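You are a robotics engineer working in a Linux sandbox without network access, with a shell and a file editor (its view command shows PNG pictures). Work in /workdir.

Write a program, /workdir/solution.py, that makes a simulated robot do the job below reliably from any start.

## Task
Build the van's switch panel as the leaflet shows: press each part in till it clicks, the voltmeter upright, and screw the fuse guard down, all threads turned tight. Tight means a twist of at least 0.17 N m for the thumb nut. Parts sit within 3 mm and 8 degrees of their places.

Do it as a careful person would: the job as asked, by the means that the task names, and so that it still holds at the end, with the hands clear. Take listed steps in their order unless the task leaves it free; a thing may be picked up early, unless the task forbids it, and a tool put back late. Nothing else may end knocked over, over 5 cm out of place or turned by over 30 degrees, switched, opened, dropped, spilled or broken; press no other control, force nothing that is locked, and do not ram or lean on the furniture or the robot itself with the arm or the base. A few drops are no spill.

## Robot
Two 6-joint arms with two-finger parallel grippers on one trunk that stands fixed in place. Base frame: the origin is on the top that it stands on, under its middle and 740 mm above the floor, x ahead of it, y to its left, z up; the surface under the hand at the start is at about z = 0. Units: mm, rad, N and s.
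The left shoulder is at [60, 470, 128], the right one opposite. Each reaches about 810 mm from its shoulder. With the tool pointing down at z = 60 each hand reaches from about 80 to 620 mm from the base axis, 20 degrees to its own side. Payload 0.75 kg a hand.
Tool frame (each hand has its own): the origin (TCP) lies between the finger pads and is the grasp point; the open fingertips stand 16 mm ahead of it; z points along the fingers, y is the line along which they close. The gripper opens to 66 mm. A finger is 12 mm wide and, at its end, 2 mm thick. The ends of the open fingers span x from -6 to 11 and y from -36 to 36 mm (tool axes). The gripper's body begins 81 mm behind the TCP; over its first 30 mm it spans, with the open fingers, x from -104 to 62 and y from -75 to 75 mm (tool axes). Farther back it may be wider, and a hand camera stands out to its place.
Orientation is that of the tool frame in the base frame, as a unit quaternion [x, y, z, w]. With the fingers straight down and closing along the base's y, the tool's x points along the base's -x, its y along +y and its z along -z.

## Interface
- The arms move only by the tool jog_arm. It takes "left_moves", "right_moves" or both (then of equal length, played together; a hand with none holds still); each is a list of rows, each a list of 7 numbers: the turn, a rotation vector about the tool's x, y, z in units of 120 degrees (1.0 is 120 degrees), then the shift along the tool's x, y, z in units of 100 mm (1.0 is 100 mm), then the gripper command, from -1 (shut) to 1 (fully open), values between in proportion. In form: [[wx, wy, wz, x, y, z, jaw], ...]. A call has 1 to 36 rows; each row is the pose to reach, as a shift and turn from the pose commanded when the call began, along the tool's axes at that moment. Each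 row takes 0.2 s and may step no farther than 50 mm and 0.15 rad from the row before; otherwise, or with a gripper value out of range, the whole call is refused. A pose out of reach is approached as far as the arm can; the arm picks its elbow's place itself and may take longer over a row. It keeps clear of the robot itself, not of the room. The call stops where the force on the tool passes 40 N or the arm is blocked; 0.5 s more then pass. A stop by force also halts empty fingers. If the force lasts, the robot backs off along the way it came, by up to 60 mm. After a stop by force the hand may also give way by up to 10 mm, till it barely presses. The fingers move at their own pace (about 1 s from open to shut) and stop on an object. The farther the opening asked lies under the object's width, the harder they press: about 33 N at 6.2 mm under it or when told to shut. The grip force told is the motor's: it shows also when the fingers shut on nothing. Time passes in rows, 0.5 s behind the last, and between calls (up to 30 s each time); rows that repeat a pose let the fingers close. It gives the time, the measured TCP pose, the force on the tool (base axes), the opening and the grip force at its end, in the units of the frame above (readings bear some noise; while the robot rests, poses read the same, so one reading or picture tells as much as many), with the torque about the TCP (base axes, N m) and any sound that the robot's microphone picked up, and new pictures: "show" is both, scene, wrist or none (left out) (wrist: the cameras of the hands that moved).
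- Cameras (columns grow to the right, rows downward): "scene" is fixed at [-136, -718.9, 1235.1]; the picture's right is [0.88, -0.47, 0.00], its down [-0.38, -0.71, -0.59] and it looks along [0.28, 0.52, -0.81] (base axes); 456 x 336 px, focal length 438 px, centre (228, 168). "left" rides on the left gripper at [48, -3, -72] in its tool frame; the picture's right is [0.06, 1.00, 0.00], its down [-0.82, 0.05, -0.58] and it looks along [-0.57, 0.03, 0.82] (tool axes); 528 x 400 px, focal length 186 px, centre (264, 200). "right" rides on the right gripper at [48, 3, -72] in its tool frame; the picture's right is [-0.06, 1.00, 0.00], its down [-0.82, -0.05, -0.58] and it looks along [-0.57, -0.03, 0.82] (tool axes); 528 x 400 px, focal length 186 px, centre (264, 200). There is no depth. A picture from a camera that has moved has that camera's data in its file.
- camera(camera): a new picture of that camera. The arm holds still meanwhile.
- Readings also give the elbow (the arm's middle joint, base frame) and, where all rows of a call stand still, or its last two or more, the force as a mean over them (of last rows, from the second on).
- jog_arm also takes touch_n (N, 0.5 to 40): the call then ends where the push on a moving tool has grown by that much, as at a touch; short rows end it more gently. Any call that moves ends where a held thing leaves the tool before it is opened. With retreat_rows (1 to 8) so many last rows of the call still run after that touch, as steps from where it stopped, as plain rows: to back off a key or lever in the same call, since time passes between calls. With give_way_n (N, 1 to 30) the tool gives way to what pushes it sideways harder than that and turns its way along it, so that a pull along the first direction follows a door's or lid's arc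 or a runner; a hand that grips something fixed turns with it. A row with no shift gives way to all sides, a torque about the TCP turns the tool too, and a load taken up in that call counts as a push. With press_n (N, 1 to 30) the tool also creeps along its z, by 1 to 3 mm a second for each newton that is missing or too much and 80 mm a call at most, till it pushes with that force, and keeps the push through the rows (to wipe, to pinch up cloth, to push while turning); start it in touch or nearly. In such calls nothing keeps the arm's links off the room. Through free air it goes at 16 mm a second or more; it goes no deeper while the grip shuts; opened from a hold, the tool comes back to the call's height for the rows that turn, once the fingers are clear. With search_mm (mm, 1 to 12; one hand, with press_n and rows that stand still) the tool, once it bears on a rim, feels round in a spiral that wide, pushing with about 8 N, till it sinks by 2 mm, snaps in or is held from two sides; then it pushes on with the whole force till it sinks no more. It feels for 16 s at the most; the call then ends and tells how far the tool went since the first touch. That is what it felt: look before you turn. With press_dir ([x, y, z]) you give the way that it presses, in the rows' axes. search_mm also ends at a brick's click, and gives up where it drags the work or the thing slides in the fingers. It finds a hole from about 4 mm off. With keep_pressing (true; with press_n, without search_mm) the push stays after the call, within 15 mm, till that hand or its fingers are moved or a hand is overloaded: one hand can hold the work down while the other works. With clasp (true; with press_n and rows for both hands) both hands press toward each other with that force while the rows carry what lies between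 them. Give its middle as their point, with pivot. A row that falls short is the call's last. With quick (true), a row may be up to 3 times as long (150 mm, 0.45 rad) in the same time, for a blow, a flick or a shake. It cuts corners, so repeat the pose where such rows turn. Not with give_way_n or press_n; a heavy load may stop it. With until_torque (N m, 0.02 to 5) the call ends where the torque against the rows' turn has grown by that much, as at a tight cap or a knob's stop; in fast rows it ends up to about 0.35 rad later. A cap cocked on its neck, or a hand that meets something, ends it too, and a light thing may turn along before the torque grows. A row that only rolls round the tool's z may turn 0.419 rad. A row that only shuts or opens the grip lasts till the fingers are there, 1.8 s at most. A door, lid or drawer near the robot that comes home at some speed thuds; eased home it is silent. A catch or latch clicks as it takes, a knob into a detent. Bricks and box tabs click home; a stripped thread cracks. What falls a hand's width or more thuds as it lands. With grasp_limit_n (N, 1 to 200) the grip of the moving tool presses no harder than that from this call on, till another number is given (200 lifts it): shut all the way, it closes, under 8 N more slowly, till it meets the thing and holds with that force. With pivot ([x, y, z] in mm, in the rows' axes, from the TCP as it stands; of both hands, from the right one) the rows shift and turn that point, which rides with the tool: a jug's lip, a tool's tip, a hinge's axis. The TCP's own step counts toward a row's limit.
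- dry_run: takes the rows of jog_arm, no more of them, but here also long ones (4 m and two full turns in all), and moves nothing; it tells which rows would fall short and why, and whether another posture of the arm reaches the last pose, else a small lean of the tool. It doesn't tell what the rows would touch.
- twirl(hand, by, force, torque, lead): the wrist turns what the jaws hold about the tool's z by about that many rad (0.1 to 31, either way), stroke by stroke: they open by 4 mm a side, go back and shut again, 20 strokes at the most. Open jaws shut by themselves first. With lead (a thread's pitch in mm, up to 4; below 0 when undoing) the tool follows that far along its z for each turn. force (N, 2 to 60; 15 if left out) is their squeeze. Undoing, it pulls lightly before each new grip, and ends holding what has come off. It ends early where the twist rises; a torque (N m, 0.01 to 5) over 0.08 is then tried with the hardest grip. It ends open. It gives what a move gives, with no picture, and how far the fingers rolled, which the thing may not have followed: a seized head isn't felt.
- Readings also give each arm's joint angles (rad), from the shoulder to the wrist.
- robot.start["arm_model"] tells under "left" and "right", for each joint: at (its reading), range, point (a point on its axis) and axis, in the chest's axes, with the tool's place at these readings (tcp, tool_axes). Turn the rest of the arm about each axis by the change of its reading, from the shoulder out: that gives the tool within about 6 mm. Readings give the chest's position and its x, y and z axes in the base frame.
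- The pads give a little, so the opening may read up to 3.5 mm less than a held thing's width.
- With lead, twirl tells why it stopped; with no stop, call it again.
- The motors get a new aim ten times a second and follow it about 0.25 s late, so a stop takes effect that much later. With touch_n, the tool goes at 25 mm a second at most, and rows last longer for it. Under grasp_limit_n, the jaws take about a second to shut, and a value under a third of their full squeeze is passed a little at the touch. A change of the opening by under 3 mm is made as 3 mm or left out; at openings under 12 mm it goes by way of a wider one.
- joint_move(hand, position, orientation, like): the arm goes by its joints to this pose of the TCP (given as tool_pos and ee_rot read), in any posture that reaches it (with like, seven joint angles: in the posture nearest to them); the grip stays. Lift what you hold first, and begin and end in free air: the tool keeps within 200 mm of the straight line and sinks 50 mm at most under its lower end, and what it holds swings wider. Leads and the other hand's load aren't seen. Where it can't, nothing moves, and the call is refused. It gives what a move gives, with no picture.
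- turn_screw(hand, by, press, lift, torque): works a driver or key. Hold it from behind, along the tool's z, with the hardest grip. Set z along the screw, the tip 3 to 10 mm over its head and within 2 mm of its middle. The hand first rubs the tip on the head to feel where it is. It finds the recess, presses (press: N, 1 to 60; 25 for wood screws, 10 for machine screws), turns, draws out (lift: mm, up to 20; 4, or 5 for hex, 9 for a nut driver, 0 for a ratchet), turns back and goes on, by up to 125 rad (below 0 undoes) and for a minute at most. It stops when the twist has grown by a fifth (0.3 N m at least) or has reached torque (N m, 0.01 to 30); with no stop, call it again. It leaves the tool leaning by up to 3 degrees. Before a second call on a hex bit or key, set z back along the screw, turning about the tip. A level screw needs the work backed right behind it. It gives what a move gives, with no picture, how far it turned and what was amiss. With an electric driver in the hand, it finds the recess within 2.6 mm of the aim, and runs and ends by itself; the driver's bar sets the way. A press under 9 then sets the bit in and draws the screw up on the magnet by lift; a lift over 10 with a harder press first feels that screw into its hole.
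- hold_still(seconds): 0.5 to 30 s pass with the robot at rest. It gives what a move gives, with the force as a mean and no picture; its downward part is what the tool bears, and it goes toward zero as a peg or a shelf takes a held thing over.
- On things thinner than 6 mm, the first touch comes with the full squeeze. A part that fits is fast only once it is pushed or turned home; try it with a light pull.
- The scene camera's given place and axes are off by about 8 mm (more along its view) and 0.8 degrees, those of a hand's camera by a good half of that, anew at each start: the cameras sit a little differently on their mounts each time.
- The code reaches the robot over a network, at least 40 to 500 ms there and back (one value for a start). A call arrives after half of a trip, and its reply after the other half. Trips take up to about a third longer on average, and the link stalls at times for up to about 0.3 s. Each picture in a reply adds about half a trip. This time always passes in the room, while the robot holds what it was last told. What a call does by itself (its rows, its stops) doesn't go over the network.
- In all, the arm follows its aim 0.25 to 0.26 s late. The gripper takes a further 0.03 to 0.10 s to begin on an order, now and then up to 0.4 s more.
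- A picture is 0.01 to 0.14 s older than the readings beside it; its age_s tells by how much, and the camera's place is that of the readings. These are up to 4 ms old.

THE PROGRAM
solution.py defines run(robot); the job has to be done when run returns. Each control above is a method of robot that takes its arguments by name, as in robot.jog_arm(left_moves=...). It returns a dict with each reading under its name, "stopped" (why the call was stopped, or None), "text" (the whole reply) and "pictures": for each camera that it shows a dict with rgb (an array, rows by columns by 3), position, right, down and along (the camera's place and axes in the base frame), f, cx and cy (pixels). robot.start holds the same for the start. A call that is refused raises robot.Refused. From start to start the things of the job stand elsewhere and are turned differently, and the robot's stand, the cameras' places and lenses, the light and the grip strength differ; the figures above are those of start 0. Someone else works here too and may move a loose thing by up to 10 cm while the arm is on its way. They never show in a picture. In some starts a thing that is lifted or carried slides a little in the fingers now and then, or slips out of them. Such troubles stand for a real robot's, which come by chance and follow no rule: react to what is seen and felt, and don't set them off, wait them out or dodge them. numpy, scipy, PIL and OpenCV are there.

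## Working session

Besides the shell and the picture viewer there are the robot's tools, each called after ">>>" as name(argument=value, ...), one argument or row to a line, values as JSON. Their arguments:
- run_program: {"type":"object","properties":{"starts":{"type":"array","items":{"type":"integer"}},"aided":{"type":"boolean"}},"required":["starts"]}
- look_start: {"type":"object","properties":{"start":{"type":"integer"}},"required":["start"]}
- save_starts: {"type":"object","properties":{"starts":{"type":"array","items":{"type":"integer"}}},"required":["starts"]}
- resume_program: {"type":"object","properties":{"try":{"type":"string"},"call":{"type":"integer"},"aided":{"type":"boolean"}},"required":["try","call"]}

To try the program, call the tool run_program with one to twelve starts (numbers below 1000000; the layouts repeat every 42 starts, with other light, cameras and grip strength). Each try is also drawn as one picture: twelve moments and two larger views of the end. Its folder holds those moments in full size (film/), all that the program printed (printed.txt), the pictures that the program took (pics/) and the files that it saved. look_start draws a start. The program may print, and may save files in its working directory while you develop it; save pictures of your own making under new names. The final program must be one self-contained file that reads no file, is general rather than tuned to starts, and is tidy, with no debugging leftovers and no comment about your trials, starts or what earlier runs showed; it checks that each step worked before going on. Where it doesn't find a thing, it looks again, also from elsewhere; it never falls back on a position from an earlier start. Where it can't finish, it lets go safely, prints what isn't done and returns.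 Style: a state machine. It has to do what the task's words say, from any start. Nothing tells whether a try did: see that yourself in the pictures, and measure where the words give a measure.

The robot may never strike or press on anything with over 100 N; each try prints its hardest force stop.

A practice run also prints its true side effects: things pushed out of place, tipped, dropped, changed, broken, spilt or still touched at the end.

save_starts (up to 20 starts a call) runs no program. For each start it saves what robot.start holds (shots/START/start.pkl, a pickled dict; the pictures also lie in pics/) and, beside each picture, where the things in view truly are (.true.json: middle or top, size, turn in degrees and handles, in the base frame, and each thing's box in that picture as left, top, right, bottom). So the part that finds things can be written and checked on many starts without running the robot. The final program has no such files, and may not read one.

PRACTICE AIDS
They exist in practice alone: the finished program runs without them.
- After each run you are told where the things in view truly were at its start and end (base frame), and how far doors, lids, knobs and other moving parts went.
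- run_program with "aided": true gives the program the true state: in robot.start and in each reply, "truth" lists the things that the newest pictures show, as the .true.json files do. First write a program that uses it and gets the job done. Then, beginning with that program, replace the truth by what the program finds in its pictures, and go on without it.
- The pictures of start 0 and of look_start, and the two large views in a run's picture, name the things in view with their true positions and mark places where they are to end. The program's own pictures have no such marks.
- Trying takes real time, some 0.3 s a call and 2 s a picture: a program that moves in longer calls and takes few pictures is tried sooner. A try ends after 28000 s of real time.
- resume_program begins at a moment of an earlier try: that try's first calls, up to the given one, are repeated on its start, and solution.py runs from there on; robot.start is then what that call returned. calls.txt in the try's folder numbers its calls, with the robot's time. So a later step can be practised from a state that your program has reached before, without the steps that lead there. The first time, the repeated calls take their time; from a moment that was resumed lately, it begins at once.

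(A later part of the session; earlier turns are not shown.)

>>> resume_program(
  try="030_start56",
  call=271,
  aided=true,
)

```text
start 56: the program ran to its end; ended at 755 s after 1 calls; force stops 1, the hardest at 510 N; side effects: none; picture: runs/032_start56/film.png
truly, at the start (base frame, mm): fuse guard middle [405.0, -330.0, 18.0], turned -88.0 degrees; rocker module middle [184.0, 281.0, 19.0], turned 172.0 degrees; rocker module middle [432.0, 401.0, 21.0], turned -15.0 degrees; rocker module middle [299.0, 381.0, 21.0], turned -148.0 degrees; rocker module middle [435.0, 249.0, 21.0], turned -136.0 degrees; blade fuse middle [376.0, 242.0, 12.0], turned 109.0 degrees; blade fuse middle [236.0, 176.0, 12.0], turned 3.0 degrees; blade fuse middle [231.0, 402.0, 12.0], turned -25.0 degrees; blade fuse middle [238.0, 133.0, 12.0], turned 77.0 degrees; voltmeter middle [287.0, -271.0, 26.0], turned 31.0 degrees; charging module middle [321.0, -344.0, 26.0], turned 25.0 degrees; outlet module middle [330.0, -406.0, 26.0], turned 11.0 degrees; dimmer knob middle [181.0, -288.0, 13.0], turned -163.0 degrees; thumb nut middle [459.0, -338.0, 16.0], turned 141.0 degrees; thumb nut middle [231.0, -111.0, 16.0], turned -58.0 degrees; switch console middle [340.0, -20.0, 45.0], turned -90.0 degrees
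truly, at the end (base frame, mm): fuse guard middle [405.0, -330.0, 18.0], turned -88.0 degrees; rocker module middle [183.0, 281.0, 17.0], turned -180.0 degrees; rocker module middle [432.0, 401.0, 21.0], turned -15.0 degrees; rocker module middle [300.0, 381.0, 21.0], turned -148.0 degrees; rocker module middle [435.0, 249.0, 21.0], turned -136.0 degrees; blade fuse middle [294.0, 88.0, 56.0], turned 90.0 degrees; blade fuse middle [294.0, 49.0, 56.0], turned 90.0 degrees; blade fuse middle [294.0, 10.0, 56.0], turned 90.0 degrees; blade fuse middle [237.0, 135.0, 12.0], turned 97.0 degrees; voltmeter middle [287.0, -271.0, 26.0], turned 31.0 degrees; charging module middle [321.0, -344.0, 26.0], turned 25.0 degrees; outlet module middle [330.0, -406.0, 26.0], turned 11.0 degrees; dimmer knob middle [181.0, -288.0, 13.0], turned -163.0 degrees; thumb nut middle [459.0, -338.0, 16.0], turned 141.0 degrees; thumb nut middle [231.0, -111.0, 16.0], turned -58.0 degrees; switch console middle [340.0, -20.0, 45.0], turned -90.0 degrees
t: 754.5
left_tool_pos: [244.0, 88.1, 135.3]
left_ee_rot: [0.985, -0.103, 0.055, 0.128]
left_ft_force: [0.1, -0.8, -0.3]
left_mean force: [-1.87, 0.0, 4.48]
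left_moment: [0.01, -0.02, -0.03]
left_opening: 17.1
left_grip_force: 1.4
left_joint angles: [1.1, 0.084, 0.0, 1.808, 0.056, 0.972, -2.276]
left_elbow: [98.0, 395.0, 422.0]
right_tool_pos: [228.9, -424.6, 229.4]
right_ee_rot: [0.008, 1.0, -0.02, 0.008]
right_ft_force: [-0.3, -0.7, -0.3]
right_mean force: [-0.13, 0.28, 0.27]
right_moment: [0.
```

```bash
cd /workdir && wc -l src/*.py && ls exp runs | head -100
```

```text
   197 src/a_base.py
   257 src/b_kit.py
    72 src/c_scene.py
   202 src/d_view.py
   417 src/e_find.py
   184 src/e_survey.py
   360 src/f_arm.py
    90 src/g_look.py
   225 src/h_plan.py
   460 src/j_job.py
  2464 total
exp:
common.py
data.py
fb.py
fine.py
full.py
fy.py
fz.py
geo.py
ko.py
ko2.py
p1.py
p2.py
s0.py
sub.py

runs:
002_start1
005_start0
006_start0
006_start1
006_start10
006_start4
007_start0
008_start0
009_start0
010_start0
011_start1
011_start10
012_start10
012_start11
012_start12
012_start2
012_start3
012_start4
012_start5
012_start7
012_start8
012_start9
013_start2
014_start2
015_start2
016_start2
017_start2
018_start2
019_start2
020_start2
021_start2
022_start0
022_start1
022_start10
022_start2
022_start3
022_start4
022_start5
022_start7
022_start8
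022_start9
023_start1
024_start0
024_start1
024_start10
024_start11
024_start12
024_start2
024_start3
024_start4
024_start5
024_start7
024_start8
024_start9
025_start1
026_start2
027_start0
027_start10
027_start17
027_start19
027_start26
027_start3
027_start33
027_start38
027_start4
027_start40
027_start7
027_start8
028_start2
029_start46
029_start47
029_start48
029_start50
029_start58
029_start62
029_start63
029_start69
029_start7
029_start70
029_start71
029_start77
030_start47
030_start48
```

```bash
cd /workdir && cat src/j_job.py
```

```text
# ----------------------------------------------------------------------------------------------
# The job
# ----------------------------------------------------------------------------------------------

HOVER = 6.0
SETBACKS_PER_PART, MOVES_PER_PART, SURVEYS_PER_PART = 20, 18, 8
DIAL_TOLERANCE = 4.0
STROKES, NUT_OPENING = 22, 35.0
# Twists as the wrist reads them, its own friction included: a nut has seated, it is tight, it is amply so.
SNUG, TIGHT, AMPLY_TIGHT = 0.14, 0.23, 0.3


class Job:
    """The state machine: each state is a method that does one step and gives the next state."""

    def __init__(self, robot):
        self.robot = robot
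        self.sounds = []
        self.arms = [Arm(robot, name, self.sounds) for name in ("left", "right")]
        self.bench = None
        self.part = None
        self.grasp = None
        self.goal = None
        self.doubted = None
        self.insertions = self.fastenings = 0
        self.setbacks, self.moves, self.surveys = Counter(), Counter(), Counter()

    def run(self, state):
        while state is not None:
            #dev dev.state(self, state)
            try:
                state = state()
            except Exception as trouble:
                #dev if not isinstance(trouble, Setback): log('CRASH', __import__('traceback').format_exc())
                print(f"{self.part.name if self.part else 'getting ready'}: {trouble}")
                #dev log('SETBACK', trouble)
                self.setbacks[self.part] += 1
                state = self.recover if self.setbacks[self.part] < SETBACKS_PER_PART + 6 else self.report

    # -- helpers

    def hopeless(self):
        return self.setbacks[self.part] >= SETBACKS_PER_PART or self.moves[self.part] >= MOVES_PER_PART

    def park(self, arm):
        if np.abs(arm.joints - arm.parked()).max() > 0.1:
            arm.travel(self.bench.scene(), arm.parked())

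    def use(self, arm):
        """Makes an arm the working one, with the other out of its way."""
        if arm is not self.arm:
            self.park(self.arm)
        self.arm = arm

    def handiest(self, tools, opening):
        """Of some tool poses, the one that an arm takes with least effort; that arm becomes the working one."""
        scene = self.bench.scene(self.part)
        way = easiest((effort(arm, scene, tool, opening, 0) + length(difference(arm.tool, tool)[:3]) / 4 + (arm is not self.arm), arm, tool)
                      for arm in self.arms for tool in tools)
        if way is None:
            raise Setback("no hand reaches it in its seat")
        self.use(way[1])
        return way[2]

    def look(self):
        return Look(self.arm.look(), self.bench.scene(self.part), glare=True)

    def move_to(self, tool):
        q = self.arm.posture(tool, self.arm.opening - 2)
        if q is None:
            raise Setback(f"the {self.arm.name} arm does not reach there")
        self.arm.travel(self.bench.scene(), q)

    def hold(self, grasp):
        """Notes how the part is held, or with None that the hand is empty."""
        self.grasp = grasp
        self.arm.load = np.zeros((0, 4)) if grasp is None else moved(inverse(grasp.tool), self.part.balls)

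    def held_place(self):
        return self.arm.tool @ inverse(self.grasp.tool)

    def at_goal(self, height, angle=0.0):
        """The tool pose that holds the part at a height above its goal, screwed on by an angle."""
        return shift(0, 0, height) @ self.goal @ turn(2, -angle) @ self.grasp.tool

    def holding(self):
        return self.grasp is not None and self.arm.opening > 3

    def check_grip(self, look):
        """Sees how the part now lies in the hand; tells whether that is much as it was."""
        part, expected = self.part, self.held_place()
        if not self.holding():
            raise Setback("it has left the fingers")
        place, quality = fit_in_hand(part, expected, look)
        #dev dev.fit('hand', part, place, look, quality, difference(expected, place), self.arm.opening)
        place = place if quality > FAINT_FIT else expected
        change = difference(expected, place)
        square = self.grasp.square and abs(self.arm.opening - self.grasp.width) < 2.5
        if part.kind == "fuse" and (abs(change[4]) > 2 or length(change[:3]) > 0.1):
            square = False
        self.hold(replace(self.grasp, tool=inverse(place) @ look.view.tool, square=square))
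        if part.name == "voltmeter":
            dial = read_dial(part, place, [look])
            part.dial = part.dial if dial is None else dial
            #dev log('dial', dial)
        return length(change[:3]) < 0.1 and length(change[3:]) < 4

    def let_go(self):
        """Opens the fingers without a jolt and draws them back."""
        arm = self.arm
        arm.relax()
        self.part.place = self.held_place()
        arm.set_jaw(max(arm.opening, self.grasp.width) + self.grasp.room)
        self.hold(None)
        arm.withdraw(-APPROACH * arm.tool[:3, 2])

    # -- getting ready

    def calibrate(self):
        for arm in self.arms:
            arm.reset_aim(arm.parked())
        for arm in self.arms:
            self.arm = arm
            calibrate_on_console(arm)
            arm.follow(arm.swing(arm.joints, arm.parked()))
            #dev log(arm.name, len(arm.sightings), np.degrees(arm.offsets), np.degrees(arm.mount_error[:3]), arm.mount_error[3:], arm.base)
        self.bench = Bench(np.mean([arm.base for arm in self.arms], axis=0))
        return self.survey

    def survey(self):
        """Looks over the bench: all of it at first, later until the part in turn is found."""
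        bench, part, looks = self.bench, self.part, []
        if part is not None and self.surveys[part] == SURVEYS_PER_PART // 2:
            part.decoys.clear()
        for arm in sorted(self.arms, key=lambda arm: arm is not self.arm):
            self.use(arm)
            arm.set_jaw(FULL_OPENING)
            postures = survey_postures(arm, self.surveys[part])
            looks += bench.looks([arm.travel(bench.scene(), q, look=True) for q in postures])
            if part is not None:
                bench.review(looks)
                bench.discover(looks, GOOD_FIT if self.surveys[part] == 0 else FAINT_FIT)
                if part.place is not None:
                    break
        if part is None:
            bench.discover(looks, GOOD_FIT)
        #dev dev.parts(bench)
        self.surveys[part] += 1
        return self.choose

    def choose(self):
        """Takes the next part in the leaflet's order."""
        self.part = part = next((part for part in self.bench.parts if not part.done), None)
        if part is None or self.hopeless():
            return self.finish
        if part.place is None:
            return self.survey if self.surveys[part] < SURVEYS_PER_PART else self.finish
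        return self.locate

    def locate(self):
        """Looks at the part from close by, and at what lies around it."""
        bench, part, spot = self.bench, self.part, self.part.place[:3, 3]
        for arm in sorted(self.arms, key=lambda arm: -arm.side * spot[1] - 60 * (arm is self.arm)):
            postures = close_postures(arm, bench.scene(part), part, self.setbacks[part])
            if len(postures) > 1:
                break
        self.use(arm)
        arm.set_jaw(FULL_OPENING)
        looks = bench.looks([arm.travel(bench.scene(), q, look=True) for q in postures])
        bench.review(looks, part)
        bench.confirm(part, looks, max(GOOD_FIT - 0.04 * self.surveys[part], FAINT_FIT))
        if part.place is None:
            bench.discover(looks, GOOD_FIT)
            raise Setback("it is not where it was seen")
        looks = bench.amid_others(part, looks)
        part.place, _ = fit_at_rest(part, part.place, looks)
        if part.name == "voltmeter":
            part.dial = read_dial(part, part.place, looks)
            #dev log('dial', part.dial)
        fast = "snap" in self.sounds or part.kind == "nut" and (part.place - part.seat)[2, 3] < 3
        return self.fasten() if self.ready_to_fasten() and (self.fastenings < 2 or fast) else self.pick

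    # -- handling a part

    def pick(self):
        part = self.part
        way = Planner(self.arms, self.bench, part).pick()
        self.insertions = self.fastenings = 0
        if way is None:
            raise Setback("there is no way to grip it")
        _, arm, grasp, part.place, part.dial = way
        #dev log('plan', round(way[0], 1), arm.name, 'tilt', round(grasp.tilt), 'lean', round(lean(-(part.place @ grasp.tool)[:3, 2])), grasp.square, grasp.room)
        self.use(arm)
        arm.set_jaw(grasp.width + grasp.room)
        self.move_to(part.place @ grasp.tool @ shift(0, 0, -APPROACH))
        look = self.look()
        place, quality = fit_at_rest(part, part.place, [look])
        #dev dev.fit('pre', part, place, look, quality, place[:3, 3] - part.place[:3, 3])
        if quality < GOOD_FIT:
            # A view may show it badly: the close looks hold if they have twice found it at this spot.
            doubted, self.doubted, place = self.doubted, part.place[:3, 3], part.place
            if doubted is None or length(doubted - self.doubted) > 6:
                raise Setback("it does not lie as it did")
        part.place, tool = place, place @ grasp.tool
        part.picks.append(tool)
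        arm.glide(tool @ shift(0, 0, -APPROACH + 6))
        arm.settle(tool @ shift(0, 0, -APPROACH + 6))
        arm.glide(tool, 6)
        if arm.miss(tool) < 5:
            arm.settle(tool, 1.2, 2)
        #dev log('at grasp', round(arm.miss(tool), 1), (arm.tool - tool)[:3, 3], arm.force)
        if arm.miss(tool) > 3:
            raise Setback("the fingers met something on their way")
        arm.set_jaw(0)
        #dev log('closed', arm.opening, grasp.width, (arm.tool - tool)[:3, 3])
        if not 0.66 * grasp.width < arm.opening < grasp.width + 3:
            raise Setback("the fingers did not close on it")
        self.hold(replace(grasp, tool=grasp.tool @ nudge(difference(tool, arm.tool) * (0, 1, 0, 1, 0, 1))))
        part.place = None
        self.moves[part] += 1
        self.sounds.clear()
        arm.glide(shift(0, 0, LIFT) @ tool, 6)
        return self.decide

    def decide(self):
        """With the part in the hand: to its seat, or down again for a better grasp."""
        part, arm = self.part, self.arm
        self.check_grip(self.look())
        planner = Planner(self.arms, self.bench, part, held=True)
        to_seat = None
        if (part.name != "voltmeter" or part.dial is not None) and self.insertions < 3 and not self.hopeless():
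            to_seat = planner.seat_way(arm, self.grasp, part.dial)
        way = to_seat if to_seat and to_seat[0] < 5 else easiest(filter(None, [to_seat, planner.rest_way(arm, self.grasp)]))
        way = way or planner.makeshift_rest(arm, self.grasp)
        #dev log('decide', way and round(way[0], 1), way and way[1][:3, 3], way and lean(-(way[1] @ self.grasp.tool)[:3, 2]))
        if way is None:
            raise Setback("there is no place for it")
        self.goal = way[1]
        return self.insert if way is to_seat else self.put_down

    def put_down(self):
        part, arm = self.part, self.arm
        self.move_to(self.at_goal(20))
        if not self.check_grip(self.look()) and not self.hopeless():
            raise Setback("it has shifted in the fingers")
        arm.glide(self.at_goal(0.3), 4)
        #dev log('put', (arm.tool - self.at_goal(0))[:3, 3], arm.force)
        self.let_go()
        part.place = settled(part, part.toppled(part.place))
        return self.choose

    def insert(self):
        """Holds the part over its seat, looks at both, and brings it in."""
        part, arm = self.part, self.arm
        self.insertions += 1
        if part.kind == "nut":
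            self.goal = self.goal @ turn(2, arm.spare_roll(self.at_goal(part.leeway)))
        self.move_to(self.at_goal(part.entry + HOVER + 8))
        arm.glide(self.at_goal(part.entry + HOVER), 4)
        look = self.look()
        if not self.check_grip(look) or not self.grasp.square:
            raise Setback("it has shifted in the fingers")
        seat = part.seat @ turn_deg(2, -part.dial) if part.name == "voltmeter" else self.goal
        error = console_error(look.including(part.bodies(self.held_place())), seat[:3, 3])
        #dev log('console', error)
        self.goal = shift(*error) @ seat
        if part.kind == "nut":
            return self.screw
        if part.kind == "fuse":
            self.land()
        elif self.feel_in() > part.halfway:
            raise Setback("it did not find its way in")
        if part.name == "voltmeter":
            self.set_upright()
        self.let_go()
        return self.inspect

    def lower(self, heights):
        """Lowers the part in line with its seat until it bears; gives the height at which it stays."""
        self.arm.glide(self.at_goal(self.part.entry + 3), 4)
        self.arm.settle(self.at_goal(self.part.entry + 3))
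        return self.arm.lower(self.at_goal(0), heights)

    def land(self):
        """Sets a fuse on its clips or a nut on its thread, in steps so small that it is not forced askew."""
        return self.lower(self.part.leeway - np.arange(-1, 5.1, 1.2))

    def feel_in(self):
        """Lowers a part that fits loosely at first, and feels for its way in if it bears too early."""
        part = self.part
        height = self.lower([part.entry - 2.5, *np.arange(part.entry - 5, part.leeway, -4), part.leeway])
        for _ in range(3 if part.kind == "guard" else 1):
            if height > part.halfway:
                self.arm.feel_in(4, 10)
                #dev dev.reply(self.arm, difference(self.goal, self.held_place()))
                self.check_grip(self.look())
                height = (self.held_place() - self.goal)[2, 3]
        return height

    def set_upright(self):
        """Turns the voltmeter in its hole until its scale is upright."""
        for _ in range(3):
            self.check_grip(self.look())
            askew = self.part.askew(self.held_place())
            #dev log('askew', askew)
            if abs(askew) < DIAL_TOLERANCE / 2:
                break
            self.arm.glide(self.held_place() @ turn_deg(2, -askew) @ self.grasp.tool)

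    def inspect(self):
        """Looks at a part that was left standing in its seat."""
        part, look = self.part, self.look()
        place, quality = fit_at_seat(part, [look])
        #dev dev.fit('seat', part, place, look, quality, difference(part.seat, place))
        if quality < (FAINT_FIT if part.kind == "guard" else GOOD_FIT):
            return self.locate
        part.place = place
        if part.name == "voltmeter":
            part.dial = read_dial(part, place, [look])
            #dev log('dial', part.dial)
        return self.fasten() if self.ready_to_fasten() else self.locate

    def ready_to_fasten(self):
        part = self.part
        if part.name == "voltmeter" and (part.dial is None or abs(part.askew(part.place)) > DIAL_TOLERANCE):
            return False
        return part.started

    def fasten(self):
        return {"guard": self.done, "nut": self.tighten}.get(self.part.kind, self.press)

    def press(self):
        """Pushes the part home with the fingertips, ever harder until it clicks.

        On a fuse, which leans along its slot, the fingertips stand apart so that they right it.
        """
        part = self.part
        self.fastenings += 1
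        top, opening = shift(0, 0, part.half[2]), 9 if part.kind == "fuse" else 0
        home = self.handiest([part.seat @ turn_deg(2, angle) @ grasp_at(top, 0, 0).tool
                              for angle in alike_turns(part, part.seat)], opening)
        arm, leaning_by = self.arm, (part.place @ top - part.seat @ top)[:2, 3]
        height = max(carry(part.place, part.hull)[:, 2].max() - (part.seat @ top)[2, 3], part.leeway) + 3
        arm.open_to(opening)
        self.move_to(shift(*leaning_by, height + 14) @ home)
        arm.set_jaw(opening)
        arm.glide(shift(*leaning_by, height) @ home, 5)
        arm.settle(shift(*leaning_by, height) @ home)
        force, correction = 0.0, np.zeros(2)
        while force < 45 and arm.force[2] < 26 + 4 * min(self.fastenings, 2) and height > -2:
            aside = leaning_by * max(1 - force / 12, 0)
            arm.push([shift(*aside + correction, max(height - 2, 0)) @ home] * 2, arm.tips, (max(force - 2, 0), force))
            reached = (arm.tool - home)[:3, 3]
            drift, sunk, height = reached[:2] - aside, height - reached[2], reached[2]
            #dev log('push', force, reached, aside, correction, arm.force, arm.sounds)
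            if "snap" in self.sounds and height < 1.5 and sunk < 0.5 or length(drift) > 7:
                break
            correction = np.clip(correction - 0.7 * (drift - np.clip(drift, -1, 1)), -2.5, 2.5)
            if sunk < 1:
                force += 4 if arm.force[2] < 24 else 2
        arm.relax()
        arm.withdraw((0, 0, APPROACH))
        if abs(height) > 2.5 or "snap" not in self.sounds:
            raise Setback("it did not click home")
        return self.done

    def screw(self):
        """Sets the nut on its stud, gives it most of a turn, and tries whether the thread holds it."""
        arm, height = self.arm, self.land()
        arm.push([self.at_goal(height - 0.5 - angle / (2 * np.pi), angle) for angle in np.linspace(0, STROKE, 45)],
                 self.goal[:3, 3], 3)
        #dev log('turned', (self.held_place() - self.goal)[:3, 3], arm.force, arm.twist)
        height = (self.held_place() - self.goal)[2, 3]
        if arm.comes_free():
            raise Setback("the thread has not taken it")
        self.let_go()
        self.part.place = shift(0, 0, height) @ self.goal
        return self.tighten

    def regrip(self, tool):
        """Lets go of the nut, rolls the hand back and takes the nut anew."""
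        arm = self.arm
        arm.relax()
        arm.set_jaw(NUT_OPENING)
        arm.roll(-arm.spare_roll(arm.tool))
        arm.glide(tool, 6)
        arm.settle(tool)
        arm.set_jaw(0)
        if abs(arm.opening - 2 * self.part.half[0]) > 4:
            raise Setback("the fingers did not close on it")

    def tighten(self):
        """Runs the nut down its stud stroke by stroke, and twists it tight once it has seated."""
        part = self.part
        self.fastenings += 1
        spot = shift(*part.place[:2, 3], part.seat[2, 3] + FINGERTIP - 1)
        tool = self.handiest([spot @ turn_deg(2, yaw) @ DOWN for yaw in range(0, 360, 45)], NUT_OPENING)
        arm, tool = self.arm, tool @ turn(2, -self.arm.spare_roll(tool))
        arm.set_jaw(NUT_OPENING)
        self.move_to(shift(0, 0, APPROACH) @ tool)
        twist, wanted = 0.0, AMPLY_TIGHT
        for _ in range(STROKES):
            self.regrip(tool)
            if twist < SNUG:
                arm.roll(STROKE, 0.2, until_torque=0.12)
                twist = SNUG if arm.reply["stopped"] else arm.twist
                #dev log('stroke', arm.reply['stopped'], round(arm.twist, 2), round(arm.joints[5], 2), (arm.tool - tool)[:3, 3], arm.force, arm.sounds)
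            elif (twist := arm.wrench(wanted)) >= wanted:
                arm.set_jaw(NUT_OPENING)
                arm.withdraw((0, 0, APPROACH))
                #dev dev.fit('tight', part, part.seat, self.look(), twist)
                return self.done
            elif twist > SNUG:
                wanted = max(wanted - 0.02, TIGHT)
        raise Setback("it has not come tight")

    def done(self):
        self.part.done, self.part.place = True, self.part.seat
        self.fastenings = 0
        self.sounds.clear()
        return self.choose

    # -- trouble and the end

    def recover(self):
        """Gets the hand clear, with the part if it still holds it and its seat does not."""
        part, arm = self.part, self.arm
        if self.bench is None:
            return self.calibrate if self.setbacks[None] < 3 else self.report
        arm.relax()
        arm.pause(1.5)
        if self.grasp is not None:
            held = replace(part, place=self.held_place())
            if not self.holding():
                part.place, part.tumbled = held.place if held.started else settled(part, held.place), True
                self.hold(None)
            elif held.started and not arm.comes_free():
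                self.let_go()
        if not self.holding() and arm.jaw == -1 and arm.opening > 3:
            arm.set_jaw(arm.opening + FINGER_ROOM)
        if arm.lowest(arm.joints) < FACE + 30:
            arm.withdraw((0, 0, LIFT) if self.holding() else -APPROACH * arm.tool[:3, 2])
        else:
            arm.reset_aim()
        return self.decide if self.holding() else self.choose

    def finish(self):
        for arm in self.arms:
            self.park(arm)
        return self.report

    def report(self):
        left = [part.name for part in (self.bench.parts if self.bench else kit()) if not part.done]
        print("Not done: " + ", ".join(left) if left else "The panel is built.")


def run(robot):
    job = Job(robot)
    job.run(job.calibrate)
```

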